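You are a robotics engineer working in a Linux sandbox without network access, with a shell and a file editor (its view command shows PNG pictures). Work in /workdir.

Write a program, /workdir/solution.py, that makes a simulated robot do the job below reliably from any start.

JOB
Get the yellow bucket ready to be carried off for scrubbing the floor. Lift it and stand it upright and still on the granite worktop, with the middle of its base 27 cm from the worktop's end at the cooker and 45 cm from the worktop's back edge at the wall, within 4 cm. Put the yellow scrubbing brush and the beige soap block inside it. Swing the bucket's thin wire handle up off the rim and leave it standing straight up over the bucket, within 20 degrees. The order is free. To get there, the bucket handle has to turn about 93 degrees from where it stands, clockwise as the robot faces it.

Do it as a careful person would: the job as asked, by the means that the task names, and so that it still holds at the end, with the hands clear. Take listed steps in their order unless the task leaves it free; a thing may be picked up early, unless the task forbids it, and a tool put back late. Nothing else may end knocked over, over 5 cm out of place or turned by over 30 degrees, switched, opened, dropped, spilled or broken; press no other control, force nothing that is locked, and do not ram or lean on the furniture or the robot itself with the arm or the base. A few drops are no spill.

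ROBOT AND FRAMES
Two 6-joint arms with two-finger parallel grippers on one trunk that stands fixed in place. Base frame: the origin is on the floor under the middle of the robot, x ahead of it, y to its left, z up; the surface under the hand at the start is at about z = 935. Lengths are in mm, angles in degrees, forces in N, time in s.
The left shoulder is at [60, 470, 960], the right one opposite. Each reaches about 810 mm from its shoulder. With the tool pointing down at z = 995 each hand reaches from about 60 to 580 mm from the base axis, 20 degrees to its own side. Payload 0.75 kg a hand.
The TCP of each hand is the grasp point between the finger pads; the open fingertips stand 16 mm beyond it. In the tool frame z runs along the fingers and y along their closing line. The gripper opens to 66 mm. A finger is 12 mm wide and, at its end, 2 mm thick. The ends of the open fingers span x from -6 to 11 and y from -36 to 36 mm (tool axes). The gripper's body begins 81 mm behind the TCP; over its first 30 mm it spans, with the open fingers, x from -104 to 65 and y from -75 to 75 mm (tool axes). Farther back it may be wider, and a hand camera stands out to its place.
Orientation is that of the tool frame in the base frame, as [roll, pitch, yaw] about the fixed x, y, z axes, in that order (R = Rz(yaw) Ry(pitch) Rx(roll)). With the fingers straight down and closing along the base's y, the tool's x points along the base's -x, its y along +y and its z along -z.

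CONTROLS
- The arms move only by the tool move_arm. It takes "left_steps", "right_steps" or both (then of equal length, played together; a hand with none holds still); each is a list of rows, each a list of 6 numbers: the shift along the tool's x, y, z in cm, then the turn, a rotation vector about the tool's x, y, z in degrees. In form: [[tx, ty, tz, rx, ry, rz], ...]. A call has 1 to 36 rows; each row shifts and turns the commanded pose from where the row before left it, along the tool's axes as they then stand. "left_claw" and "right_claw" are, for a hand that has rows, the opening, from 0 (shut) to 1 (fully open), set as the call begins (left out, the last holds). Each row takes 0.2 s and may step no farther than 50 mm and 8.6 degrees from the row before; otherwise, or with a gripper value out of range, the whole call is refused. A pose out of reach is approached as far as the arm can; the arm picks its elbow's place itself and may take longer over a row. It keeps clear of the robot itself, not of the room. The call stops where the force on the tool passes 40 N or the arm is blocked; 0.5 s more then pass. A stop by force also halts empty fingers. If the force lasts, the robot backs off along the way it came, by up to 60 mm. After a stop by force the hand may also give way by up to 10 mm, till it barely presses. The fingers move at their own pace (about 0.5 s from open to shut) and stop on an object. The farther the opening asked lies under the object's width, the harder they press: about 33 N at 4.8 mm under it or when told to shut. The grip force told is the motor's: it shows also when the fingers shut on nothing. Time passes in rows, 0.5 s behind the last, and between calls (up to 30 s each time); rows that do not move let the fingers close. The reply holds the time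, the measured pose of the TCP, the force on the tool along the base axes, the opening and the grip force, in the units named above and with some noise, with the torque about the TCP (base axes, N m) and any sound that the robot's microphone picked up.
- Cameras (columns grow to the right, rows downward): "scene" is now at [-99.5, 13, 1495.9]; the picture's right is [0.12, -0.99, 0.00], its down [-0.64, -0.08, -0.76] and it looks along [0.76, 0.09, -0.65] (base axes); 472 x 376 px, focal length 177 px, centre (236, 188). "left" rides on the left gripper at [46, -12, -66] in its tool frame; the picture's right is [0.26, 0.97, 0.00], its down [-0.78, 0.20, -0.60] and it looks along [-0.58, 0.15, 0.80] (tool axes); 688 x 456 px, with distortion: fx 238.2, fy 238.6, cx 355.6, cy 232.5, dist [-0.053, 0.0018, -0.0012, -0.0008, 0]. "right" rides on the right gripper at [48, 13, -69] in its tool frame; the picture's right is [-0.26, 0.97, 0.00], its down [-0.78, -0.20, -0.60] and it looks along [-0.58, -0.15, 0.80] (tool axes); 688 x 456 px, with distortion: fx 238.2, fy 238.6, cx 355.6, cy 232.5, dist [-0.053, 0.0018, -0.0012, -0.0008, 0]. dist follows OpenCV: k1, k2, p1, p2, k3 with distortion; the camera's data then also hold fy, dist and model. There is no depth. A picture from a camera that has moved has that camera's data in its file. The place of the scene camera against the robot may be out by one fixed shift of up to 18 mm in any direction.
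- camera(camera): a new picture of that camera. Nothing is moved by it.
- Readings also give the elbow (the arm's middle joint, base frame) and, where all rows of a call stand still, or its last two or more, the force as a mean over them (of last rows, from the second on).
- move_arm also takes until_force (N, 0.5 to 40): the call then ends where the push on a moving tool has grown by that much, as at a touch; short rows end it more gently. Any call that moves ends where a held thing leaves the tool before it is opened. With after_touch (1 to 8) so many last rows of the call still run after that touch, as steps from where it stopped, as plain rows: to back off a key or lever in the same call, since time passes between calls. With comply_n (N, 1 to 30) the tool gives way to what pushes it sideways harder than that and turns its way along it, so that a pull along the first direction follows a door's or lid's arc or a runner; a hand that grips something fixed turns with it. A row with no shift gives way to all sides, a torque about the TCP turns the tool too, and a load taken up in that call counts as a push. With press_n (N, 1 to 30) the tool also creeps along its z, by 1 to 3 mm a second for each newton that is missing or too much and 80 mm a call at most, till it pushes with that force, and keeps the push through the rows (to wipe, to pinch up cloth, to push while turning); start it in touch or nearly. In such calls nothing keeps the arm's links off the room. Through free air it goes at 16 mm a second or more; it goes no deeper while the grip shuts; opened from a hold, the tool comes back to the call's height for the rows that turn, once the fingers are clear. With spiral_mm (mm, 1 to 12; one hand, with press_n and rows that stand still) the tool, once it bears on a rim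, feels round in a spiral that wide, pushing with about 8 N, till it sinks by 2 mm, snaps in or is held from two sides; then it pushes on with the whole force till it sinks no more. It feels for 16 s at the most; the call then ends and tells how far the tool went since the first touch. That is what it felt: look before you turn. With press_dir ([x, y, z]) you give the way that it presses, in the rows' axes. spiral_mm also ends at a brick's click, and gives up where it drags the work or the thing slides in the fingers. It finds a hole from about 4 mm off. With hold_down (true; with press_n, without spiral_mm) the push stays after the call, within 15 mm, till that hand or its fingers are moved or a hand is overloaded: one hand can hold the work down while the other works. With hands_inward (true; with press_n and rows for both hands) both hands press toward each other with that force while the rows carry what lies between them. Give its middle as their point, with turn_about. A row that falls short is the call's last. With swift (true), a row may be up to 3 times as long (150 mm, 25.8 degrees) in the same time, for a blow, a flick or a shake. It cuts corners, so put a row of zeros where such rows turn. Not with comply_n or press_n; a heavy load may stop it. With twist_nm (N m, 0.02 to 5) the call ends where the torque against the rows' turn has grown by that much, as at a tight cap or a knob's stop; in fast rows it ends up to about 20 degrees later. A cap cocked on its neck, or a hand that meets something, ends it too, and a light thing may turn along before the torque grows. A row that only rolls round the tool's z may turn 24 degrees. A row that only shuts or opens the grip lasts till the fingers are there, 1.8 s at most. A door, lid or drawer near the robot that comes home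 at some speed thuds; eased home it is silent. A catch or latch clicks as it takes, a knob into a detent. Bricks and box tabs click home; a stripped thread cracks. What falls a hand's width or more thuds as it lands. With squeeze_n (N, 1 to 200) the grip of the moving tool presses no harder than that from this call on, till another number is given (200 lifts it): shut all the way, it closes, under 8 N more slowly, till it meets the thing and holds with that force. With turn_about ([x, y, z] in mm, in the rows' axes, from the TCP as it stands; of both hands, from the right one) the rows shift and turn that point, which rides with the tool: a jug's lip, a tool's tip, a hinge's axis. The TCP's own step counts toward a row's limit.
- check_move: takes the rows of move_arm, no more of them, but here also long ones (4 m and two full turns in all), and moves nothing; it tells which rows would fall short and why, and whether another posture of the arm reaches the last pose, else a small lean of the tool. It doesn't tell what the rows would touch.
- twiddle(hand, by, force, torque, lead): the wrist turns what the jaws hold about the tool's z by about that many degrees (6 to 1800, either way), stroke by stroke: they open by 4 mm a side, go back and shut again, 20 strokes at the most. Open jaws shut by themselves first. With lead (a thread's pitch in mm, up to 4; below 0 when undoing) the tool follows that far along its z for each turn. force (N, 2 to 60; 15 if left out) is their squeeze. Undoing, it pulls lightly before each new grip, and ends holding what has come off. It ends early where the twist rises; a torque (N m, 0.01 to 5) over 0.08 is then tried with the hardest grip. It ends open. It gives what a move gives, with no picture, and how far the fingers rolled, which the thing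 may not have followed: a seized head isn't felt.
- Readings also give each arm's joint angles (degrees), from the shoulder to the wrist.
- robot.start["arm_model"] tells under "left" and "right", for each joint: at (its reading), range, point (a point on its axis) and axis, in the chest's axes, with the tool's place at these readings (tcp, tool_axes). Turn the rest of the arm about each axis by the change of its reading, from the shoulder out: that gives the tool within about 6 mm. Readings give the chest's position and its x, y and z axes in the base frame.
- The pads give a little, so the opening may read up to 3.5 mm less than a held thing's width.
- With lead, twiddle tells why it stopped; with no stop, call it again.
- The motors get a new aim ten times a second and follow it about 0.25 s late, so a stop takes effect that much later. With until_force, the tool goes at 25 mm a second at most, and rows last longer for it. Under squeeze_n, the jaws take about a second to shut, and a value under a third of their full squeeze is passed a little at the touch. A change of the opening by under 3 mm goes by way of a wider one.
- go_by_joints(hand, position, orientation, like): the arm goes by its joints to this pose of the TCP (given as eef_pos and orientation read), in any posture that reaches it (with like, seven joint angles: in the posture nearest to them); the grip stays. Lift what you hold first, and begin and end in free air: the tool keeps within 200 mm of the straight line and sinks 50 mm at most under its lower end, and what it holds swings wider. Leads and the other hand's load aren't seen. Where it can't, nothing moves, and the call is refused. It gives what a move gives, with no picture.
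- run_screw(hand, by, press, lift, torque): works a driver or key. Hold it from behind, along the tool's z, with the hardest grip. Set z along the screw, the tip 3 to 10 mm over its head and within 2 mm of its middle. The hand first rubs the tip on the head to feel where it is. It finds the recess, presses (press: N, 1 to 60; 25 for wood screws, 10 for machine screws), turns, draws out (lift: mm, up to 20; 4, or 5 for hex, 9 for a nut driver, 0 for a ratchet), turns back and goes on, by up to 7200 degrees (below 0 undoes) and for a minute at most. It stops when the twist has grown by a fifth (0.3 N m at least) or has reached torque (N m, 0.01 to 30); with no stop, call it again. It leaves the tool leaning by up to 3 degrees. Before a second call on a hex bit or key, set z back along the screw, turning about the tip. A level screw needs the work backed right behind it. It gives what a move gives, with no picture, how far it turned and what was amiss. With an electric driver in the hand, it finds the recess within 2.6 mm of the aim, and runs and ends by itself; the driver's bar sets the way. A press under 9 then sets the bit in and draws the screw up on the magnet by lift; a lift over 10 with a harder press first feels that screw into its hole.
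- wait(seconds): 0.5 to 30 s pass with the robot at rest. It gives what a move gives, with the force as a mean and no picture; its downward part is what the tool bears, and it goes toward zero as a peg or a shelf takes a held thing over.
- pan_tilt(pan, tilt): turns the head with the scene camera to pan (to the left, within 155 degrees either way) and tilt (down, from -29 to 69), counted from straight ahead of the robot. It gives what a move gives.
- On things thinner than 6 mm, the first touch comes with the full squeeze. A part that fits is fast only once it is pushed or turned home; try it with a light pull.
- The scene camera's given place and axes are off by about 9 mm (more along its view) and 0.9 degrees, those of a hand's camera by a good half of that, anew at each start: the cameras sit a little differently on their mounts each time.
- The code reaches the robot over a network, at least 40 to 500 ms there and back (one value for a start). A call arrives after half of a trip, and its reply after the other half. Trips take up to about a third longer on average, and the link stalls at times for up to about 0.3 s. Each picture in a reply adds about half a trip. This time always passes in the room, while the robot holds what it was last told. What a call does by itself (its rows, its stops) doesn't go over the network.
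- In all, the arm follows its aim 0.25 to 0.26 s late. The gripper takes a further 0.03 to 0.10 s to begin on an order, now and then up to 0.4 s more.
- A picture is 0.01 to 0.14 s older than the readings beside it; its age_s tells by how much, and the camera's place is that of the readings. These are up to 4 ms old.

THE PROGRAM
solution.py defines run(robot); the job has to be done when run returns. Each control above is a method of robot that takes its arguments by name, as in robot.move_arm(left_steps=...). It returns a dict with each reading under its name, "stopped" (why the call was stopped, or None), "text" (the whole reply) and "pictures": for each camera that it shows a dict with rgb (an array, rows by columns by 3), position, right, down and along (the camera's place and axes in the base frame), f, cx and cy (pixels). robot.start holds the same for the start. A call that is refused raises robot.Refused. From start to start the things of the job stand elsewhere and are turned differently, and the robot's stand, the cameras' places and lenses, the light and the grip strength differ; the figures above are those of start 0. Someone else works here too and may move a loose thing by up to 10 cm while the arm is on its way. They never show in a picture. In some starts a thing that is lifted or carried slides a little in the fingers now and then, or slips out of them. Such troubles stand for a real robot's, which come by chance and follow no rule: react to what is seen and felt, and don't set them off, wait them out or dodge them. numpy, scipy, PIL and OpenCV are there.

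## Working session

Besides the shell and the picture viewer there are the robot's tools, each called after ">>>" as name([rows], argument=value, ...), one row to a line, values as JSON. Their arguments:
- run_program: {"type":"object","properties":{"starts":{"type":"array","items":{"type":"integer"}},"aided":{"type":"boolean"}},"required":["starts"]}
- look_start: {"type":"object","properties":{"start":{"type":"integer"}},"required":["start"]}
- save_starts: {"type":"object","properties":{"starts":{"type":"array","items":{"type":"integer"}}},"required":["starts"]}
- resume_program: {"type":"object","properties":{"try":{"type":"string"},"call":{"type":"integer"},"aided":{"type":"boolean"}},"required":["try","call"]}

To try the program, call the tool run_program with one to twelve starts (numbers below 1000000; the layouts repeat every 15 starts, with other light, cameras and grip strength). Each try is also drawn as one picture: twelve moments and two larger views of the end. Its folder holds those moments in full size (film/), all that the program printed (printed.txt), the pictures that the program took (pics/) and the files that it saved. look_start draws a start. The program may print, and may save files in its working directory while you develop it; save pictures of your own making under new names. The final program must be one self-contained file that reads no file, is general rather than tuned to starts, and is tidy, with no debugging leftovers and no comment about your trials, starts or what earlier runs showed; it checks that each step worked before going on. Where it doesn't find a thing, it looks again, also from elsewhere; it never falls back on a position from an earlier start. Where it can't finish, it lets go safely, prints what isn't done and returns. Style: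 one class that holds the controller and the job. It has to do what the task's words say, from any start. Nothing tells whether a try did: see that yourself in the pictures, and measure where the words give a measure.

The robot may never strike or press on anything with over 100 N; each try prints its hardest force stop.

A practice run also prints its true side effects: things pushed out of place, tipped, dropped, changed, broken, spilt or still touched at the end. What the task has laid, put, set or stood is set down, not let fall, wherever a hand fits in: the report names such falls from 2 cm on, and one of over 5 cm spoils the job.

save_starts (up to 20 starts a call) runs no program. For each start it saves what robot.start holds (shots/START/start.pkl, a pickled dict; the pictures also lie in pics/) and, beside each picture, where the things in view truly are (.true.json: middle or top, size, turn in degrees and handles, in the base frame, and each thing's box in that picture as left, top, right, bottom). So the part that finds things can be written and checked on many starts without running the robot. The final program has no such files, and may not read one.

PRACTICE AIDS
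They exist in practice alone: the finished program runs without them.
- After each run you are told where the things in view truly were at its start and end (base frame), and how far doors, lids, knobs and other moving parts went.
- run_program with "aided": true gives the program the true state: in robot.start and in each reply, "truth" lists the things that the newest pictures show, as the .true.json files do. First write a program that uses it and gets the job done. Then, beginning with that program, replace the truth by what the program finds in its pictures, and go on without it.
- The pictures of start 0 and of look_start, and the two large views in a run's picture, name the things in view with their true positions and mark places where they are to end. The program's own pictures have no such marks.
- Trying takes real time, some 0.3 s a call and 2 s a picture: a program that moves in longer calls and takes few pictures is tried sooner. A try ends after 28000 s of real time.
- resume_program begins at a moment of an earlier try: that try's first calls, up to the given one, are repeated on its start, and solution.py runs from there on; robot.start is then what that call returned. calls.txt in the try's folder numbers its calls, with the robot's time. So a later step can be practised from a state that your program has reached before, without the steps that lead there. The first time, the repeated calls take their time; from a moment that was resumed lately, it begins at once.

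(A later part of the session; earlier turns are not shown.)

```bash
cd /workdir/dev; cat build.sh; wc -l main.py; sed -n 1,420p main.py
```

```text
cd /workdir/dev; if [ "$1" = final ]; then cp main.py ../solution.py; else cat main.py harness.py > ../solution.py; fi; python -m py_compile ../solution.py
1302 main.py
"""Puts the soap and the brush in the bucket, raises its handle and stands it at its place on the worktop.

The empty bucket is first carried by its rim to where the left hand can reach its floor, with the handle
turned towards that hand. It is loaded there, the handle is swung up, and it is carried to its place by it.
A step that does not work out raises RuntimeError; the job then looks again and goes on from what it sees.

Lengths are in mm and angles in degrees. A pose is a position and a matrix of tool axes. A thing's x holds the
middle of its base, its turn, and the unread tilt of the hand whose camera saw it.
"""
import contextlib
import itertools
import math
from types import SimpleNamespace

import cv2
import numpy as np
from scipy.spatial.transform import Rotation

UP = np.array([0.0, 0.0, 1.0])
SHOULDER = {"left": np.array([60.0, 470.0, 960.0]), "right": np.array([60.0, -470.0, 960.0])}
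UPPER_ARM, FOREARM, HAND, ELBOW_KINK = 305.9, 300.0, 199.7, 11.31
LEAST_ANGLES = np.array([-170.0, -60.0, 28.0, -100.0, 12.0, -165.0])
MOST_ANGLES = np.array([170.0, 170.0, 165.0, 100.0, 119.0, 165.0])
FINGERTIP, FULLY_OPEN = 16.0, 66.0

TABLE, WORKTOP_DEPTH, WORKTOP_THICKNESS = 949.0, 615.0, 30.0
FROM_END, FROM_BACK, PLACE_TOLERANCE = 270.0, 450.0, 40.0

FLOOR, PIVOT, RIM = 3.0, 196.0, 212.0
HANDLE_RADIUS, GRIP_RADIUS = 117.0, 7.0
HANDLE_AT_REST, HANDLE_HOOKED, HANDLE_PINCHED = 93.0, 58.0, 45.0
AROUND = np.arange(0.0, 360.0, 3.0)
LIFT, DROOP, SPRING_BACK = 35.0, 8.0, 5.0
GENTLY, FIRMLY = 4.0, 200.0
HEAD_TURNS = [(0.0, 40.0), (18.0, 45.0), (-15.0, 35.0), (5.0, 30.0)]
MOST_STEPS = 24


# Geometry

def unit(v):
    return np.asarray(v, float) / np.linalg.norm(v)


def way_to(azimuth):
    return np.array([math.cos(math.radians(azimuth)), math.sin(math.radians(azimuth)), 0.0])


def azimuth_of(v):
    return math.degrees(math.atan2(v[1], v[0]))


def apart(a, b):
    return math.hypot(a[0] - b[0], a[1] - b[1])


def at_height(place, height):
    return np.array([place[0], place[1], height])


def wrap(angle, period=360.0):
    return (angle + period / 2) % period - period / 2


def rot_y(angle):
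    c, s = math.cos(math.radians(angle)), math.sin(math.radians(angle))
    return np.array([[c, 0.0, s], [0.0, 1.0, 0.0], [-s, 0.0, c]])


def rot_z(angle):
    c, s = math.cos(math.radians(angle)), math.sin(math.radians(angle))
    return np.array([[c, -s, 0.0], [s, c, 0.0], [0.0, 0.0, 1.0]])


def rot_vector(degrees):
    return cv2.Rodrigues(np.radians(np.asarray(degrees, float)))[0]


def turn_of(matrix):
    return Rotation.from_matrix(matrix).as_rotvec(degrees=True)


def tool(heading, lean, sideways=0.0):
    """Tool axes with the fingers down, leaning towards a heading and to its left, and closing across it."""
    return rot_vector(way_to(heading) * sideways) @ rot_z(heading) @ rot_y(180.0 - lean)


def tool_from(fingers, closing):
    z = unit(fingers)
    y = unit(closing - z * (z @ closing))
    return np.column_stack([np.cross(y, z), y, z])


def backed(pose, distance):
    return pose[0] - distance * pose[1][:, 2], pose[1]


def raised(pose, height):
    return pose[0] + height * UP, pose[1]


def carried(pose, centre, shift, turn):
    """Where a pose gets to along with a thing that is shifted, and turned about its centre."""
    return centre + shift + rot_z(turn) @ (pose[0] - centre), rot_z(turn) @ pose[1]


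def between(start, way, step, turn):
    """The poses along straight lines from start through way, at most step mm and turn degrees apart."""
    poses, (p0, r0) = [], start
    for p1, r1 in way:
        swing = turn_of(r0.T @ r1)
        count = max(1, math.ceil(max(np.linalg.norm(p1 - p0) / step, np.linalg.norm(swing) / turn)))
        poses += [(p0 + (p1 - p0) * k / count, r0 @ rot_vector(swing * k / count)) for k in range(1, count + 1)]
        p0, r0 = p1, r1
    return poses


# The arm

def joints_for(hand, position, axes):
    """Waist, shoulder, elbow, forearm roll, wrist pitch and spin; the arm is stretched for a pose out of reach."""
    x, y, z = position - HAND * axes[:, 2] - SHOULDER[hand]
    span = min(max(math.sqrt(x * x + y * y + z * z), 50.0), UPPER_ARM + FOREARM - 0.01)
    waist = math.degrees(math.atan2(y, x))
    line = math.atan2(math.hypot(x, y), z)
    upper = math.degrees(line - math.acos((UPPER_ARM ** 2 + span ** 2 - FOREARM ** 2) / (2 * UPPER_ARM * span)))
    fore = math.degrees(line + math.acos((FOREARM ** 2 + span ** 2 - UPPER_ARM ** 2) / (2 * FOREARM * span)))
    m = (rot_z(waist) @ rot_y(fore)).T @ axes
    wrist = [math.atan2(m[1, 2], m[0, 2]), math.acos(max(-1.0, min(1.0, m[2, 2]))), math.atan2(m[2, 1], -m[2, 0])]
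    return np.array([waist, upper - ELBOW_KINK, fore - upper + ELBOW_KINK, *np.degrees(wrist)])


def pose_for(hand, q):
    upper, fore = rot_z(q[0]) @ rot_y(q[1] + ELBOW_KINK), rot_z(q[0]) @ rot_y(q[1] + q[2])
    axes = fore @ rot_z(q[3]) @ rot_y(q[4]) @ rot_z(q[5])
    return SHOULDER[hand] + UPPER_ARM * upper[:, 2] + FOREARM * fore[:, 2] + HAND * axes[:, 2], axes


def ease(hand, *poses):
    """How far, in degrees, a run of poses keeps from the joints' limits, the stretched arm and the straight wrist."""
    least, spin = 99.0, None
    for pose in poses:
        q = joints_for(hand, *pose)
        if spin is not None and abs(q[5] - spin) > 180.0:
            return -99.0
        spin = q[5]
        least = min(least, (q - LEAST_ANGLES).min(), (MOST_ANGLES - q).min())
    return least


def detours(hand, pose):
    """Joint angles by way of which the arm may leave or near a pose: above it, nearer, folded up or swung aside."""
    q = joints_for(hand, *pose)
    inward = -way_to(q[0])
    shifts = (110.0 * UP, 240.0 * UP + 50.0 * inward, 20.0 * UP + 170.0 * inward, -110.0 * pose[1][:, 2])
    shifted = [(pose[0] + shift, pose[1]) for shift in shifts]
    postures = ((5.0, 45.0, 0.0, 85.0), (-35.0, 115.0, 0.0, 80.0), (-35.0, 85.0, 0.0, 85.0))
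    aside = q - [np.clip(q[0], -14.0, 14.0), 16.0, 0.0, 0.0, 0.0, 0.0]
    return ([joints_for(hand, *other) for other in shifted if ease(hand, other) > -2.0]
            + [np.r_[q[0], posture, q[5]] for posture in postures] + [aside])


def hand_points(opening):
    """Points on the hand's outer edges in tool axes: fingers, body, camera and sensor block."""
    w = opening / 2
    chains = [[(6, w, 16), (25, w + 25, -45), (25, w + 42, -81), (30, 50, -115), (25, 25, -200)],
              [(-4, w, 16), (-22, w + 25, -45), (-22, w + 42, -81), (-30, 50, -115), (-25, 25, -200)],
              [(63, 0, -76), (63, 25, -76), (63, 25, -111), (30, 25, -150)],
              [(-30, 21, -81), (-104, 21, -88), (-104, 21, -135), (-30, 21, -150)]]
    half = np.vstack([np.linspace(a, b, 5) for chain in chains for a, b in zip(chain, chain[1:])])
    return np.vstack([half, half * [1, -1, 1]])


def arm_points(hand, pose, points):
    """Points given in tool axes, and the forearm's underside, in the base frame."""
    q = joints_for(hand, *pose)
    forearm = rot_z(q[0]) @ rot_y(q[1] + q[2])
    underside = np.linspace((24.0, 0.0, 0.0), (32.0, 0.0, -200.0), 12) @ forearm.T - HAND * pose[1][:, 2]
    return np.vstack([points @ pose[1].T, underside]) + pose[0]


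# Shapes of the things, as convex parts standing on z = 0

def ring(radius, height, count=48):
    angle = np.arange(count) * 2 * np.pi / count
    return np.column_stack([radius * np.cos(angle), radius * np.sin(angle), np.full(count, float(height))])


def prism(half_outline, low, high, bevel):
    """A plate, mirrored about the x axis, with its top and bottom edges bevelled."""
    full = np.vstack([half_outline, np.array(half_outline) * [1, -1]])
    small = full * (1.0 - bevel / np.abs(full).max(0))
    levels = ((small, low), (full, low + bevel), (full, high - bevel), (small, high))
    return np.vstack([np.insert(points, 2, z, axis=1) for points, z in levels])


def block_parts(length, width, height):
    x, y = length / 2, width / 2
    return [prism([(-x, y - 2.5), (-x + 2.5, y), (x - 2.5, y), (x, y - 2.5)], 0.0, height, 2.5)]


def brush_parts():
    """The plate and the loop to hold it by; the nose points along x."""
    edge = [(-80.5, 15), (-76.5, 21.5), (-70.5, 23.5), (41, 31.2), (57, 25.5), (78, 8), (81.5, 3)]
    ball = np.vstack([ring(math.cos(a), math.sin(a), 8) for a in np.radians([-75, -35, 0, 35, 75])])
    oval = ball[:, [0, 2, 1]] * [8, 13, 8]
    loop = [oval + [x, 0, z] for x, z in ((58.5, 35), (47.5, 66), (36, 76), (-53.5, 76), (-64, 68), (-63.5, 35))]
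    return [prism(edge, 24.6, 37.4, 2.8)] + [np.vstack(pair) for pair in zip(loop, loop[1:])]


def bristle_ends():
    return np.array([(-76, 22, 0), (-76, -22, 0), (41, 30, 0), (41, -30, 0), (76, 0, 0)], float)


def bucket_parts():
    """Wall and lip; the spout points along -x and the handle rests along +x."""
    spout = 6.8 * np.exp(-((np.arange(96) * 3.75 - 180.0) / 12.0) ** 2)
    lip = [ring(radius + spout, height, 96) for radius, height in ((108.4, 204.3), (108.4, 210), (106.4, 212))]
    return [np.vstack([ring(77.4, 0), ring(80.4, 4), ring(105, 205)]), np.vstack(lip)]


def grip_parts(angle):
    """The handle's white grip, on a bucket as above, with the handle at an angle from upright."""
    rings = np.vstack([ring(radius, end, 16) for radius, end in ((5.5, -30), (7, -28.5), (7, 28.5), (5.5, 30))])
    return [(rings[:, [0, 2, 1]] + HANDLE_RADIUS * UP) @ rot_y(angle).T + PIVOT * UP]


def finger_parts(opening, whole=False):
    """The two fingers in tool axes: their pointed halves, or with whole also their backs."""
    def section(x0, x1, y0, y1, z):
        return np.array([[x, opening / 2 + y, z] for x in (x0, x1) for y in (y0, y1)], float)

    parts = [np.vstack([section(-3.4, 6.8, 0.3, 1.2, 16), section(-21.6, 18.9, 4.8, 23.3, -40)])]
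    if whole:
        back = [section(-22, 23, 4, 27, -38), section(-26, 30, 4, 34, -46), section(-26, 30, 4, 42, -60)]
        parts.append(np.vstack(back))
    return parts + [part * [1, -1, 1] for part in parts]


def gap_in_bucket(centre, points):
    """How far points that are meant to be in or over the bucket keep from its wall and rim."""
    x, y, z = (points - centre[:3]).T
    return np.maximum(75.6 + 0.127 * np.minimum(z, RIM) - np.hypot(x, y), z - RIM).min()


def rim_pose(centre, side, lean, flip, cant, droop=0.0):
    """Pinching the rim at an azimuth, the fingers leaning along the wall and canted out of it, more so for a droop."""
    wall = rot_z(side) @ rot_y(7.0 + cant + droop)
    fingers = wall @ [0.0, math.sin(math.radians(lean)), -math.cos(math.radians(lean))]
    point = centre[:3] + (RIM - 4.0) * UP + 104.5 * way_to(side) + 14.0 * fingers
    return point, tool_from(fingers, flip * wall[:, 0])


def handle_pose(bucket, style, angle, depth=24.0, below=0.0):
    """The jaws round the handle's grip, which lies depth from their tips and below their middle.

    The style is how far the fingers point aside, and which of them is the upper one."""
    (skew, flip), side = style, rot_z(bucket[3])
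    grip = bucket[:3] + PIVOT * UP + HANDLE_RADIUS * side @ rot_y(angle)[:, 2]
    frame = side @ rot_y(np.interp(angle, [0.0, 45.0, 72.0], [80.0, 65.0, 50.0])) @ rot_vector([skew, 0.0, 0.0])
    fingers, upper = -frame[:, 2], -frame[:, 0]
    return grip + (depth - FINGERTIP) * fingers + below * upper, tool_from(fingers, flip * upper)


def hook_poses(bucket, style):
    """The lower finger gets under the resting handle's grip and lifts it clear of the rim."""
    on_pad = FULLY_OPEN / 2 - GRIP_RADIUS
    lifting = [handle_pose(bucket, style, angle, max(52.0 - angle / 1.8, 11.0), on_pad)
               for angle in np.linspace(HANDLE_AT_REST, HANDLE_HOOKED, 6)]
    return [handle_pose(bucket, style, HANDLE_AT_REST, 0.0, on_pad - 13.0)] + lifting


def arc_poses(bucket, style):
    """The jaws go with the handle's grip from where it leans towards them to where it stands."""
    shares = np.linspace(0.0, 1.0, 7)
    return [handle_pose(bucket, style, HANDLE_PINCHED * (1.0 - share), 21.0, -2.0 * share) for share in shares]


# Pictures

def view_of(picture, by_hand):
    u, _, vt = np.linalg.svd(np.column_stack([picture["right"], picture["down"], picture["along"]]))
    rgb, eye = np.asarray(picture["rgb"], np.float32), np.array(picture["position"], float)
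    return SimpleNamespace(
        rgb=rgb, by_hand=by_hand, eye=eye, tcp=eye, axes=u @ vt, free=np.ones(rgb.shape[:2], np.float32),
        focal=np.array([picture["f"], picture.get("fy", picture["f"])]),
        centre=np.array([picture["cx"], picture["cy"]]), dist=np.array(picture.get("dist", np.zeros(5)), float))


def project(view, points):
    local = (np.asarray(points, float) - view.eye) @ view.axes
    depth = np.maximum(local[..., 2], 0.4 * np.linalg.norm(local[..., :2], axis=-1) + 1e-6)
    x, y = local[..., 0] / depth, local[..., 1] / depth
    k1, k2, p1, p2, k3 = view.dist
    r2 = x * x + y * y
    radial = 1 + r2 * (k1 + r2 * (k2 + r2 * k3))
    bent = [x * radial + 2 * p1 * x * y + p2 * (r2 + 2 * x * x), y * radial + p1 * (r2 + 2 * y * y) + 2 * p2 * x * y]
    return np.stack(bent, -1) * view.focal + view.centre


def sample(image, pixels):
    """The image's values at a grid of pixels; 0 beyond its borders."""
    columns, rows = (np.ascontiguousarray(pixels[..., axis], np.float32) for axis in (0, 1))
    return cv2.remap(image, columns, rows, cv2.INTER_LINEAR)


def covered(view, parts, margin):
    """The pixels that convex parts in front of the camera cover, widened by a margin."""
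    mask = np.zeros(view.free.shape, np.uint8)
    for part in parts:
        sight = part - view.eye
        if np.any(sight @ view.axes[:, 2] > 0.37 * np.linalg.norm(sight, axis=1)):
            cv2.fillConvexPoly(mask, cv2.convexHull(project(view, part).round().astype(np.int32)), 1)
    return cv2.dilate(mask, np.ones((2 * margin + 1,) * 2))


def as_seen(view, parts, x):
    """Parts set at x[:3] and turned by x[3], as they look to a camera whose hand is tilted by x[4:6] unread."""
    turn, tilt = rot_z(x[3]), rot_vector([x[4], x[5], 0.0])
    return [(part @ turn.T + x[:3] - view.tcp) @ tilt + view.tcp for part in parts]


def granite_samples(view):
    x, y = np.meshgrid(np.arange(360.0, 680.0, 8), np.arange(-150.0, 560.0, 8))
    pixels = project(view, np.dstack([x, y, np.full_like(x, TABLE)]))
    colours = sample(cv2.GaussianBlur(view.rgb, (0, 0), 1.5), pixels).reshape(-1, 3)
    red, green, blue = colours.T
    return colours[(green > 60) & (blue > 0.6 * green) & (blue < 0.95 * green) & (red < 1.3 * green)]


def tint(view, granite):
    """Adds each pixel's brightness, redness and blueness, all 1 on the granite, and its warmth, 0 there."""
    rgb = cv2.GaussianBlur(view.rgb, (0, 0), 0.6) / np.float32(granite) + 0.03
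    view.light, view.red, view.blue = rgb[..., 1], rgb[..., 0] / rgb[..., 1], rgb[..., 2] / rgb[..., 1]
    view.warmth = view.light * (1.0 - view.blue) + 0.15 * (np.minimum(view.light, 1.0) - 1.0)


def all_of(*margins):
    """A score for each pixel: +1 where all margins are well above 0, -1 where one is well below."""
    return np.clip(np.minimum.reduce(margins), -1.0, 1.0)


def yellow_score(view):
    yellow = np.maximum((0.56 - view.blue) / 0.15, (view.warmth - 0.4) / 0.12)
    return all_of(yellow, (1.30 - 0.12 * view.blue - view.red) / 0.04, (view.light - 0.33) / 0.12)


def beige_score(view):
    return all_of((view.warmth - 0.12) / 0.06, (0.54 - view.warmth) / 0.06, (1.22 - view.red) / 0.04)


def granite_score(view):
    light, red, blue = (cv2.GaussianBlur(image, (0, 0), 0.7) for image in (view.light, view.red, view.blue))
    return all_of((0.06 - np.abs(red - 1.0)) / 0.03, (0.16 - np.abs(blue - 0.98)) / 0.08, (light - 0.4) / 0.15)


def white_score(view):
    return all_of((view.blue - 0.65) / 0.15, (view.light - 0.4) / 0.15)


def finger_score(view):
    return all_of((0.45 - cv2.medianBlur(view.light * np.maximum(view.red, 1.0), 3)) / 0.2)


def outline(parts, eye, count):
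    """Points on the silhouette of convex parts seen from eye: the two corners each lies between, and its share."""
    corners = np.vstack(parts) - eye
    along = unit((corners / np.linalg.norm(corners, axis=1)[:, None]).mean(0))
    local = corners @ tool_from(along, np.cross(along, [0.31, 0.77, 0.56]))
    flat = local[:, :2] / np.maximum(local[:, 2:], 1.0)
    firsts = np.cumsum([0] + [len(part) for part in parts])
    hulls = [a + cv2.convexHull(flat[a:b].astype(np.float32), returnPoints=False).ravel()
             for a, b in zip(firsts, firsts[1:])]
    sight = local / np.linalg.norm(local, axis=1)[:, None]
    runs = [np.r_[0, np.cumsum(np.linalg.norm(sight[np.roll(h, -1)] - sight[h], axis=1))] for h in hulls]
    gap = sum(run[-1] for run in runs) / count
    found = []
    for hull, run in zip(hulls, runs):
        at = np.interp(np.arange(gap / 2, run[-1], gap), run, np.arange(len(run)))
        a, b, share = hull[at.astype(int)], np.roll(hull, -1)[at.astype(int)], at % 1.0
        point = local[a] + (local[b] - local[a]) * share[:, None]
        point = point[:, :2] / np.maximum(point[:, 2:], 1.0)
        free = np.ones(len(a), bool)
        for other in hulls:
            if other is not hull:
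                edge, to = flat[np.roll(other, -1)] - flat[other], point[:, None] - flat[other]
                free &= (edge[:, 0] * to[..., 1] - edge[:, 1] * to[..., 0]).min(1) < 0
        found.append((a[free], b[free], share[free]))
    return [np.concatenate(column) for column in zip(*found)]


def find_edges(score, pixels, normals, reach, band):
    """Along each normal, the offset at which the score steps from +1 to -1 (else nan), and whether it is in view."""
    steps = np.arange(-reach - band, reach + band + 1.0)
    profile = sample(score, pixels[:, None] + normals[:, None] * steps[:, None])
    total = np.cumsum(np.insert(profile, 0, 0.0, axis=1), axis=1)
    at = np.arange(band, len(steps) - band)
    inside, outside = (total[:, at] - total[:, at - band]) / band, (total[:, at + 1 + band] - total[:, at + 1]) / band
    strength, is_edge = inside - outside, (inside > 0.35) & (outside < -0.35)
    best = np.argmax(strength * is_edge - 0.4 * np.abs(steps[at]) / reach, axis=1)
    row, inner = np.arange(len(pixels)), np.clip(best, 1, len(at) - 2)
    low, mid, high = strength[row, inner - 1], strength[row, inner], strength[row, inner + 1]
    offset = steps[at][inner] + np.clip((high - low) / np.maximum(2 * (2 * mid - low - high), 1e-3), -1, 1)
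    seen = (np.abs(profile[:, reach:reach + 2 * band + 1]) > 0.02).mean(1) > 0.8
    return np.where(is_edge[row, best], offset, np.nan), seen


def match_outline(view, score, parts, reach, count=300):
    a, b, share = outline(parts, view.eye, count)
    corners = np.vstack(parts)
    edge = corners[b] - corners[a]
    points = corners[a] + edge * share[:, None]
    pixels = project(view, points)
    along = project(view, points + 0.2 * edge / np.linalg.norm(edge, axis=1)[:, None]) - pixels
    normals = along[:, ::-1] * [1, -1] / np.maximum(np.linalg.norm(along, axis=1), 1e-9)[:, None]
    offset, seen = find_edges(score, pixels, normals, reach, 4 if view.by_hand else 2)
    return SimpleNamespace(a=a, b=b, share=share, pixels=pixels, normals=normals, offset=offset, seen=seen)


def fit_outline(view, score, parts_at, guess, spread, reaches):
```

```bash
cd /workdir/dev; sed -n 420,860p main.py
```

```text
def fit_outline(view, score, parts_at, guess, spread, reaches):
    """Fits the numbers x of a model so that the silhouette of parts_at(x) lies on the score's edges.

    The quality is the share of the outline in view that then matches, and less if little is in view."""
    guess, spread = np.array(guess, float), np.asarray(spread, float)
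    x = guess.copy()
    grain = max(1.0, 0.9 * view.focal[0] / np.linalg.norm(np.vstack(parts_at(x)).mean(0) - view.eye))
    for reach in reaches:
        m = match_outline(view, score, parts_at(x), reach)
        ok = ~np.isnan(m.offset)
        if ok.sum() < 8:
            return SimpleNamespace(x=x, quality=0.0)
        aim = (m.pixels[ok] * m.normals[ok]).sum(1) + m.offset[ok]

        def misses(values):
            corners = np.vstack(parts_at(values))
            a, b = corners[m.a[ok]], corners[m.b[ok]]
            return (project(view, a + (b - a) * m.share[ok, None]) * m.normals[ok]).sum(1) - aim

        miss = misses(x)
        slopes = np.column_stack([(misses(x + 0.05 * d) - miss) / 0.05 for d in np.eye(len(x))])
        change = np.zeros(len(x))
        for scale in np.maximum(np.array([0.8, 0.5, 0.3, 0.25]) * reach, grain):
            weight = 30.0 / max(ok.sum(), 30) / (scale ** 2 + (miss + slopes @ change) ** 2)
            normal = (slopes.T * weight) @ slopes + np.diag(spread ** -2.0)
            change = -np.linalg.solve(normal, slopes.T @ (weight * miss) + (x - guess) / spread ** 2)
        x = x + change
    m = match_outline(view, score, parts_at(x), 4)
    close = np.abs(m.offset) < 1.5 + grain
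    matched = np.sum(1.0 - np.abs(m.offset[close]) / grain / 10.0)
    return SimpleNamespace(x=x, quality=matched / max((m.seen | close).sum(), 50))


def likely_places(view, score, parts, yaws, low, high, count):
    """The places and turns, within a box on the worktop, where the parts would cover most of the score."""
    random, points = np.random.default_rng(0), []
    sizes = np.array([np.prod(np.sort(np.ptp(part, axis=0))[1:]) for part in parts])
    for part, share in zip(parts, sizes / sizes.sum()):
        a, b = part[random.integers(len(part), size=(2, math.ceil(60 * share)))]
        points.append(0.9 * (a + (b - a) * random.random((len(a), 1)) ** 3) + 0.1 * part.mean(0))
    grid = np.stack(np.meshgrid(np.arange(low[0], high[0], 10.0), np.arange(low[1], high[1], 10.0), [TABLE]), -1)
    grid, points = grid.reshape(-1, 3), np.vstack(points)
    cover = np.array([sample(score, project(view, grid[:, None] + points @ rot_z(yaw).T)).mean(1) for yaw in yaws])
    places = []
    while len(places) < count and cover.max() > 0.1:
        turn, spot = np.unravel_index(np.argmax(cover), cover.shape)
        places.append(np.array([*grid[spot], yaws[turn], 0.0, 0.0]))
        cover[np.ix_(np.abs(wrap(yaws - yaws[turn])) < 40.0, np.linalg.norm(grid - grid[spot], axis=1) < 50.0)] = 0.0
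    return places


def sharpest_fall(view, image, grid, width):
    """In a grid of points whose columns cross an edge: by how much the image falls there, and in which column."""
    pixels = project(view, grid)
    seen = sample(view.free, pixels)
    profile = (sample(image, pixels) * seen).sum(0) / np.maximum(seen.sum(0), 4.0)
    fall = np.convolve(profile, np.r_[-np.ones(width), 0.0, np.ones(width)] / width, "valid")
    return fall.max(), width + np.argmax(fall)


def granite_edge(view, axis, places, along, height):
    """Going through places on one base axis, where the granite ends; judged over a stretch along the other axis."""
    x, y = np.meshgrid(places, along)[::1 - 2 * axis]
    fall, column = sharpest_fall(view, granite_score(view), np.dstack([x, y, np.full_like(x, height)]), 20)
    if fall < 0.6:
        raise RuntimeError("an edge of the worktop is not to be seen")
    return places[column]


def worktop_corner(view):
    """Where the worktop's front edge meets its end at the cooker.

    The front is found by colour, and then more exactly by the line, which may look askew, of the shade under it."""
    underside = TABLE - WORKTOP_THICKNESS
    front = granite_edge(view, 0, np.arange(520.0, 150.0, -2.0), np.arange(0.0, 520.0, 8.0), underside)
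    end = granite_edge(view, 1, np.arange(0.0, -400.0, -2.0), front + np.arange(30.0, 500.0, 8.0), TABLE) - 3.0
    x, aside = np.meshgrid(front + np.arange(50.0, -50.0, -1.0), np.arange(-240.0, 400.0, 4.0))
    grids = [np.dstack([x + skew * aside, end + FROM_END + aside, np.full_like(x, underside)])
             for skew in np.linspace(-0.04, 0.04, 17)]
    _, column = max(sharpest_fall(view, np.log(view.light), grid, 12) for grid in grids)
    return np.array([x[0, column] - 1.0, end, TABLE])


def floor_colours(view, x):
    """The logarithms of redness and brightness just over a bucket's floor; nan where that is hidden."""
    spots = np.array([ring(radius, 35.0) for radius in range(20, 70, 5)])
    points, mouth = as_seen(view, [spots, RIM * UP], np.r_[x[:3], 0.0, x[4:]])
    at_rim = points + (view.eye - points) * (mouth[2] - points[..., 2:]) / (view.eye[2] - points[..., 2:])
    pixels = project(view, points)
    seen = (np.linalg.norm(at_rim - mouth, axis=2) < 95.0) & (sample(view.free, pixels) > 0.9)
    colours = sample(cv2.GaussianBlur(np.log(np.dstack([view.red, view.light])), (0, 0), 1.5), pixels)
    return np.where(seen[..., None], colours, np.nan)


def floor_differs(before, after):
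    """Whether something has come to lie on the floor between two looks, whatever their exposure."""
    change = (after - before)[~np.isnan(after - before)].reshape(-1, 2)
    return len(change) > 0 and np.max(change.std(0) / [0.015, 0.06]) > 1.0


def handle_votes(view, x):
    """For each azimuth of AROUND, how well a handle resting there explains what shows against the bucket's wall."""
    heights = np.arange(152.0, 201.0, 1.5)
    points = np.array(as_seen(view, [ring(114.0, z, len(AROUND)) for z in heights], np.r_[x[:3], 0.0, x[4:]]))
    pixels = project(view, points)
    pale = sample(view.blue, pixels)
    wall = np.median(pale[heights < 172], axis=0)
    above = pale[heights > 174] - wall
    sight = view.eye - points[-1]
    facing = (ring(1.0, 0.0, len(AROUND)) * sight).sum(1) / np.linalg.norm(sight[:, :2], axis=1)
    seen = (facing > 0.55) & (sample(view.free, pixels).min(0) > 0.9) & (wall < 0.55)
    wire, grip = seen * all_of((above.max(0) - 0.07) / 0.05), seen * all_of((above.sum(0) - 5.5) / 1.5)
    off = np.abs(wrap(AROUND[:, None] - AROUND))
    return (off < 91.0) @ wire + (off < 14.0) @ grip


def handle_stands(view, earlier, x):
    """Whether a view differs, where an upright handle has its grip, from all earlier ones with the handle down."""
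    level = np.median(view.rgb)
    changes = [cv2.GaussianBlur(view.rgb - rgb * level / np.median(rgb), (0, 0), 0.7) for rgb in earlier]
    change = np.abs(changes).mean(3).min(0) / level
    axis = np.linspace((0.0, -28.0, HANDLE_RADIUS), (0.0, 28.0, HANDLE_RADIUS), 11)
    grips = np.array(as_seen(view, [axis @ rot_y(angle).T + PIVOT * UP for angle in range(-14, 15, 2)], x))
    return np.minimum(sample(change, project(view, grips)), 0.3).mean(1).max() > 0.1


class BucketJob:
    """The controller of the arms and cameras, what it has learnt of the worktop, and the job's steps."""

    def __init__(self, robot):
        self.robot = robot
        self.reading = robot.start
        self.home = {hand: self.pose(hand) for hand in SHOULDER}
        self.meant, self.told = dict(self.home), dict(self.home)  # where each hand is to be, and its command
        self.sense = {hand: np.zeros(6) for hand in SHOULDER}  # which way each joint last turned
        self.trim = {hand: np.zeros(6) for hand in SHOULDER}
        self.tilt = {hand: np.zeros(2) for hand in SHOULDER}
        self.load, self.held = [], None

        self.mount = {hand: SimpleNamespace(x=np.zeros(3), quality=0.0) for hand in SHOULDER}
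        self.head_turns = itertools.cycle(HEAD_TURNS)
        self.head_shift, self.mismatch = np.zeros(3), np.zeros(3)
        self.granite, self.earlier, self.edges = {}, [], []
        self.front = self.goal = self.surveyed = None  # the worktop's edge, the goal and the bucket, seen by the head

        self.bucket = SimpleNamespace(
            name="bucket", parts=bucket_parts(), score=yellow_score, spread=[30, 30, 5, 5, 3, 3], x=None)
        self.soap = SimpleNamespace(
            name="soap", parts=block_parts(85.0, 55.0, 38.0), feet=[], score=beige_score, period=180.0,
            spread=[20, 20, 3, 20, 1.2, 1.2], grasp=27.0, width=55.0, sideways=0.8, berth=0.0, x=None, floor=None)
        self.brush = SimpleNamespace(
            name="brush", parts=brush_parts(), feet=[bristle_ends()], score=yellow_score, period=360.0,
            spread=[20, 20, 2, 20, 0.6, 0.6], grasp=76.0, width=27.0, sideways=0.15, berth=0.0, x=None, floor=None)
        self.outside = [self.soap, self.brush]
        self.votes = np.zeros(len(AROUND))  # for the azimuth at which the handle rests
        self.handle_up, self.handle_missed = False, 0
        self.farthest, self.badly_placed = 600.0, False
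        self.setbacks, self.random = 0, np.random.default_rng(0)

    # Moving the arms

    def pose(self, hand):
        axes = Rotation.from_euler("xyz", self.reading[hand + "_orientation"], degrees=True).as_matrix()
        return np.array(self.reading[hand + "_eef_pos"], float), axes

    def opening(self, hand):
        return self.reading[hand + "_gripper_width"]

    def lead(self, hand, pose, q):
        """The pose to command so that the soft, sticking joints come to rest at the given one."""
        reach = apart(backed(pose, 100.0)[0], SHOULDER[hand]) / 500.0 - 0.8
        sag = np.array([0.0, 0.8 + 2.1 * reach, -0.05 - 1.1 * reach, 0.0, 0.23, 0.0])
        friction = np.array([0.14, 0.92 + 0.7 * reach, 0.48, 0.12, 0.23, 0.2])
        return pose_for(hand, q - sag + friction * self.sense[hand] + self.trim[hand])

    def play(self, hand, aims, opening=None, **options):
        """Sends commanded poses as rows."""
        rows, (p, r) = [], self.told[hand]
        for p1, r1 in between(self.told[hand], aims, 48.0, 8.3):
            rows.append([float(v) for v in (*(r.T @ (p1 - p) / 10.0), *turn_of(r.T @ r1))])
            p, r = p1, r1
        if opening is not None:
            options[hand + "_claw"] = float(min(opening / FULLY_OPEN, 1.0))
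        self.told[hand] = (p, r)
        for first in range(0, len(rows), 36):
            self.reading = self.robot.move_arm(**{hand + "_steps": rows[first:first + 36]}, **options)
            if self.reading["stopped"]:
                self.meant[hand] = self.told[hand] = self.pose(hand)
                self.trim[hand][:] = 0.0
                raise RuntimeError(self.reading["stopped"])

    def move(self, hand, *way, step=30.0, turn=7.0, within=None, **options):
        """Goes through the poses in straight lines; with within, settles that near the last one."""
        poses = between(self.meant[hand], way, step, turn)
        if ease(hand, *poses) < min(ease(hand, self.meant[hand]) - 2.0, -6.0):
            raise RuntimeError(f"the {hand} hand cannot reach there")
        aims, extreme = [], joints_for(hand, *self.meant[hand])
        for pose in poses:
            q = joints_for(hand, *pose)
            change = wrap(q - extreme)
            moved = (np.abs(change) > 0.15) | (change * self.sense[hand] > 0)
            self.sense[hand][moved] = np.sign(change[moved])
            extreme = np.where(moved, q, extreme)
            aims.append(self.lead(hand, pose, q))
        self.meant[hand] = way[-1]
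        self.play(hand, aims, **options)
        if within:
            self.settle(hand, within)

    def settle(self, hand, within):
        pose = self.meant[hand]
        goal = joints_for(hand, *pose)
        for _ in range(3):
            if not within < np.linalg.norm(self.pose(hand)[0] - pose[0]) < 15.0:
                return
            short = wrap(goal - joints_for(hand, *self.pose(hand)))
            off = np.abs(short) > np.array([0.06, 0.08, 0.12, 0.3, 0.25, 0.6])
            gain = np.where(short * self.sense[hand] < 0.0, 0.2, 0.8)
            self.sense[hand][off] = np.sign(short[off])
            self.trim[hand] = np.clip(self.trim[hand] + gain * short * off, -2.0, 2.0)
            self.play(hand, [self.lead(hand, pose, goal)] * 2)

    def release(self, hand, opening):
        self.play(hand, [self.told[hand]] * 4, opening, squeeze_n=FIRMLY)

    def pinch(self, hand, force=FIRMLY):
        """Shuts the fingers. Returns how far apart they stay."""
        self.play(hand, [self.told[hand]] * (4 if force == FIRMLY else 8), 0.0, squeeze_n=force)
        return self.opening(hand)

    def gaps(self, hand, poses, points, ignore=None):
        """For each pose, how far the forearm and points in tool axes keep from the worktop and the things on it."""
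        cloud = np.array([arm_points(hand, pose, points) for pose in poses])
        height = cloud[..., 2] - TABLE
        gaps = [height]
        for thing in self.outside:
            if thing is not ignore and thing is not self.held and thing.x is not None:
                size = np.abs(np.vstack(thing.parts)).max(0)
                gaps.append((np.abs((cloud - at_height(thing.x, TABLE)) @ rot_z(thing.x[3])) - size).max(2))
        if self.bucket.x is not None:
            radius = np.linalg.norm(cloud[..., :2] - self.bucket.x[:2], axis=2)
            top = PIVOT + HANDLE_RADIUS + GRIP_RADIUS if self.handle_up else RIM
            gaps.append(np.maximum(radius - np.minimum(81.0 + 0.19 * height, 122.0), height - top))
        return np.min(gaps, axis=(0, 2))

    def travel(self, hand, pose, opening=None):
        """Goes to a pose by the joints, along the shortest of some routes that keeps well clear of things."""
        if ease(hand, pose) < -6.0:
            raise RuntimeError(f"the {hand} hand cannot reach there")
        ends, points = (self.meant[hand], pose), np.vstack([hand_points(FULLY_OPEN), *self.load])
        room = self.gaps(hand, ends, points)
        stops = [[joints_for(hand, *end), *detours(hand, end)] for end in ends]

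        def leg(a, b):
            count = 2 + int(np.max(np.abs(b - a) / [3.0, 3.0, 3.5, 6.0, 6.0, 7.0]))
            poses = [pose_for(hand, q) for q in np.linspace(a, b, count)]
            places = np.array([place for place, _ in poses])
            wanted = np.min([gap + 0.15 * np.linalg.norm(places - end[0], axis=1) for gap, end in zip(room, ends)], 0)
            gaps = self.gaps(hand, poses, points)
            cost = count + 4.0 * max(np.max(np.minimum(wanted, 40.0) - gaps) - 3.0, 0.0)
            return SimpleNamespace(poses=poses[1:], cost=cost, gap=gaps.min())

        firsts, lasts = [leg(stops[0][0], q) for q in stops[0]], [leg(q, stops[1][0]) for q in stops[1]]
        routes = [(first, leg(a, b), last) for a, first in zip(stops[0], firsts) for b, last in zip(stops[1], lasts)]
        route = min(routes, key=lambda legs: sum(part.cost for part in legs))
        if min(part.gap for part in route) < min(room.min() - 8.0, 10.0):
            raise RuntimeError(f"the {hand} hand has no clear way there")
        self.trim[hand][:] = 0.0
        self.move(hand, *[pose for part in route for pose in part.poses], step=45.0, turn=8.0, opening=opening)

    def back_off(self, hand, distance, rise=0.0):
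        """Rises and draws the hand back along its fingers, as far as it can up to the distance."""
        for share in np.arange(1.0, 0.0, -0.1):
            risen = raised(self.meant[hand], rise * share)
            if ease(hand, risen, backed(risen, distance * share)) > -4.0:
                return self.move(hand, risen, backed(risen, distance * share), step=15.0)

    def go_home(self):
        for hand, pose in self.home.items():
            if np.linalg.norm(self.meant[hand][0] - pose[0]) > 5.0:
                self.travel(hand, pose)

    def levelled(self, hand, pose):
        """The pose to be read when the hand truly has the given one, by the tilt that its camera has shown."""
        return pose[0], rot_vector([*-self.tilt[hand], 0.0]) @ pose[1]

    def ease(self, hand, *poses):
        return ease(hand, *[self.levelled(hand, pose) for pose in poses])

    def whim(self):
        """A random addition to a plan's cost. It grows while a step keeps failing, so that other ways are tried."""
        return 2.0 * max(self.setbacks - 1, 0) * self.random.random()

    # Looking

    def look(self, camera):
        """A new view, its colours scaled by the granite's and the hands masked."""
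        view = view_of(self.robot.camera(camera=camera)["pictures"][camera], camera in SHOULDER)
        if not view.by_hand:
            view.eye = view.tcp = view.eye + self.head_shift
        samples = granite_samples(view)
        if len(samples) > max(len(self.granite.get(camera, [])), 250):
            self.granite[camera] = samples
        tint(view, np.median(self.granite.get(camera, self.granite["scene"]), axis=0))
        if view.by_hand:
            self.allow_for_hand(camera, view)
        else:
            points = np.vstack([hand_points(FULLY_OPEN), *self.load])
            view.free -= covered(view, [points @ axes.T + position for position, axes in self.meant.values()], 3)
        return view

    def allow_for_hand(self, hand, view):
        """Finds the camera's true place on the hand from the fingers, and masks them and what they hold."""
        view.tcp, axes = self.pose(hand)
        opening = self.opening(hand)

        def on_hand(parts):
            return [part @ axes.T + view.tcp for part in parts]

        if self.mount[hand].quality < 0.55 and opening > 45.0 and not self.load:
            fit = fit_outline(view, finger_score(view), lambda x: on_hand([part - x for part in finger_parts(opening)]),
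                              np.zeros(3), [6, 4, 6], (40, 24, 14, 8, 4))
            if fit.quality > max(self.mount[hand].quality, 0.35):
                self.mount[hand] = fit
        view.eye = view.eye + axes @ self.mount[hand].x
        dark = (view.light < 0.3) | (view.blue > 1.1) & (view.light < 0.8)
        fingers = cv2.dilate(covered(view, on_hand(finger_parts(opening, whole=True)), 12) & dark, np.ones((9, 9)))
        view.free = 1.0 - (fingers | covered(view, on_hand(self.load), 20)).astype(np.float32)

    def score(self, view, thing):
        """Which pixels have a thing's colour; 0 where a hand or the bucket is in the way."""
        score = thing.score(view) * view.free
        if thing is not self.bucket:
            score *= 1 - covered(view, as_seen(view, self.bucket.parts, self.bucket.x), 2)
        return score

    def fit(self, view, thing, guesses, height_doubt=1.0):
        """The best fit of a thing's outline to a picture, starting from each guess, or None."""
        if view.by_hand:
            spread, reaches = thing.spread, (40, 20, 10, 5, 3)
        else:
            spread = [30, 30, height_doubt, thing.spread[3], 0.01, 0.01]
            reaches = (16, 10, 5, 3, 2) if thing is self.bucket else (5, 3, 2)
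        score = self.score(view, thing)
        fits = [fit_outline(view, score, lambda x: as_seen(view, thing.parts, x), guess, spread, reaches)
                for guess in guesses]
        best = max(fits, key=lambda fit: fit.quality, default=None)
        enough = 0.38 if view.by_hand and thing is self.bucket else 0.45
        return best if best is not None and best.quality > enough else None

    def search(self, view, thing, low=(290.0, -300.0), high=(800.0, 650.0)):
        """Guesses at where a thing is, within a box on the worktop."""
        if thing is self.bucket:
            yaws, count = np.array([self.handle_side()[0]]), 1
        else:
            yaws, count = np.arange(0.0, thing.period, 20.0), 5
        return likely_places(view, self.score(view, thing), thing.parts, yaws, low, high, count)

    def handle_side(self):
        """The azimuth at which the handle rests, and how far that may be off."""
        weights = np.exp((self.votes - self.votes.max()) / 1.5)
        side = azimuth_of(weights @ ring(1.0, 0.0, len(AROUND)))
        return side, math.sqrt(weights @ wrap(AROUND - side) ** 2 / weights.sum())

    def note_handle(self, view):
        if not self.handle_up:
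            self.votes = 0.8 * self.votes + handle_votes(view, self.bucket.x)
        self.bucket.x[3] = self.handle_side()[0]

    def note_turn(self, turn):
        self.votes = np.roll(self.votes, round(turn / 3.0))

    def note_fall(self, view):
        """Notes that the handle lies on the rim again, on one side or the other."""
        side = self.handle_side()[0]
        self.handle_up, self.handle_missed = False, 0
        self.votes = np.maximum(self.votes, np.roll(self.votes, len(AROUND) // 2))
        self.note_handle(view)
        if abs(wrap(self.bucket.x[3] - side)) > 90.0:
            self.bucket.parts = [part @ rot_z(180.0) for part in self.bucket.parts]

    def find_bucket(self, view, height_doubt=1.0):
        found = self.fit(view, self.bucket, self.search(view, self.bucket), height_doubt)
        if found is None:
            raise RuntimeError("the bucket is not to be seen")
        return found.x[:3]

    def gauge_head(self, view):
        """Corrects the height of the head's camera by how large the bucket looks."""
        shift = (TABLE - self.find_bucket(view, 25.0)[2]) * UP
        self.head_shift += shift
        view.eye = view.tcp = view.eye + shift

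    def follow_bucket(self):
        """Looks from the head how far the bucket has moved, and moves what the hand knows of it along."""
        shift = at_height(self.find_bucket(self.look("scene")), TABLE) - self.surveyed
        self.surveyed = self.surveyed + shift
        self.bucket.x[:3] += shift
        return np.linalg.norm(shift)

    def survey(self):
        """Finds the bucket, its goal and the things outside it from the head, which turns if it misses something.

        The place of the head's camera is first corrected by where a hand's camera has seen the bucket."""
        if np.linalg.norm(self.mismatch) < 45.0:
            self.head_shift += 0.6 * self.mismatch
        self.mismatch = np.zeros(3)
        for _ in HEAD_TURNS:
            try:
                return self.take_in(self.look("scene"))
            except RuntimeError as trouble:
                print("Looking again:", trouble)
                pan, tilt = next(self.head_turns)
                self.reading, self.earlier, self.edges = self.robot.pan_tilt(pan=pan, tilt=tilt), [], []
        raise RuntimeError("the head does not see enough of the worktop")

    def take_in(self, view):
        """Notes all that one picture from the head shows."""
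        if not self.edges:
            self.gauge_head(view)
        self.surveyed = at_height(self.find_bucket(view), TABLE)
        self.bucket.x = np.r_[self.surveyed, self.handle_side()[0], 0.0, 0.0]
        if not self.handle_up:
            self.note_handle(view)
            self.earlier.append(view.rgb)
        elif self.handle_missed > 1 or self.earlier and not handle_stands(view, self.earlier, self.bucket.x):
            self.note_fall(view)
        view.free *= 1 - covered(view, as_seen(view, self.bucket.parts, self.bucket.x), 2)
        try:
            self.edges.append(worktop_corner(view) - self.head_shift)
        except RuntimeError:
            if not self.edges:
                raise
        corner = np.median(self.edges, axis=0) + self.head_shift
        self.front, self.goal = corner[0], corner + [WORKTOP_DEPTH - FROM_BACK, FROM_END, 0.0]
        for thing in self.outside:
            if thing is not self.held:
                found = self.fit(view, thing, self.search(view, thing, corner + [10.0, 0.0, 0.0]))
                thing.x = found and found.x

    def look_closer(self, hand, thing, all_round=False):
```

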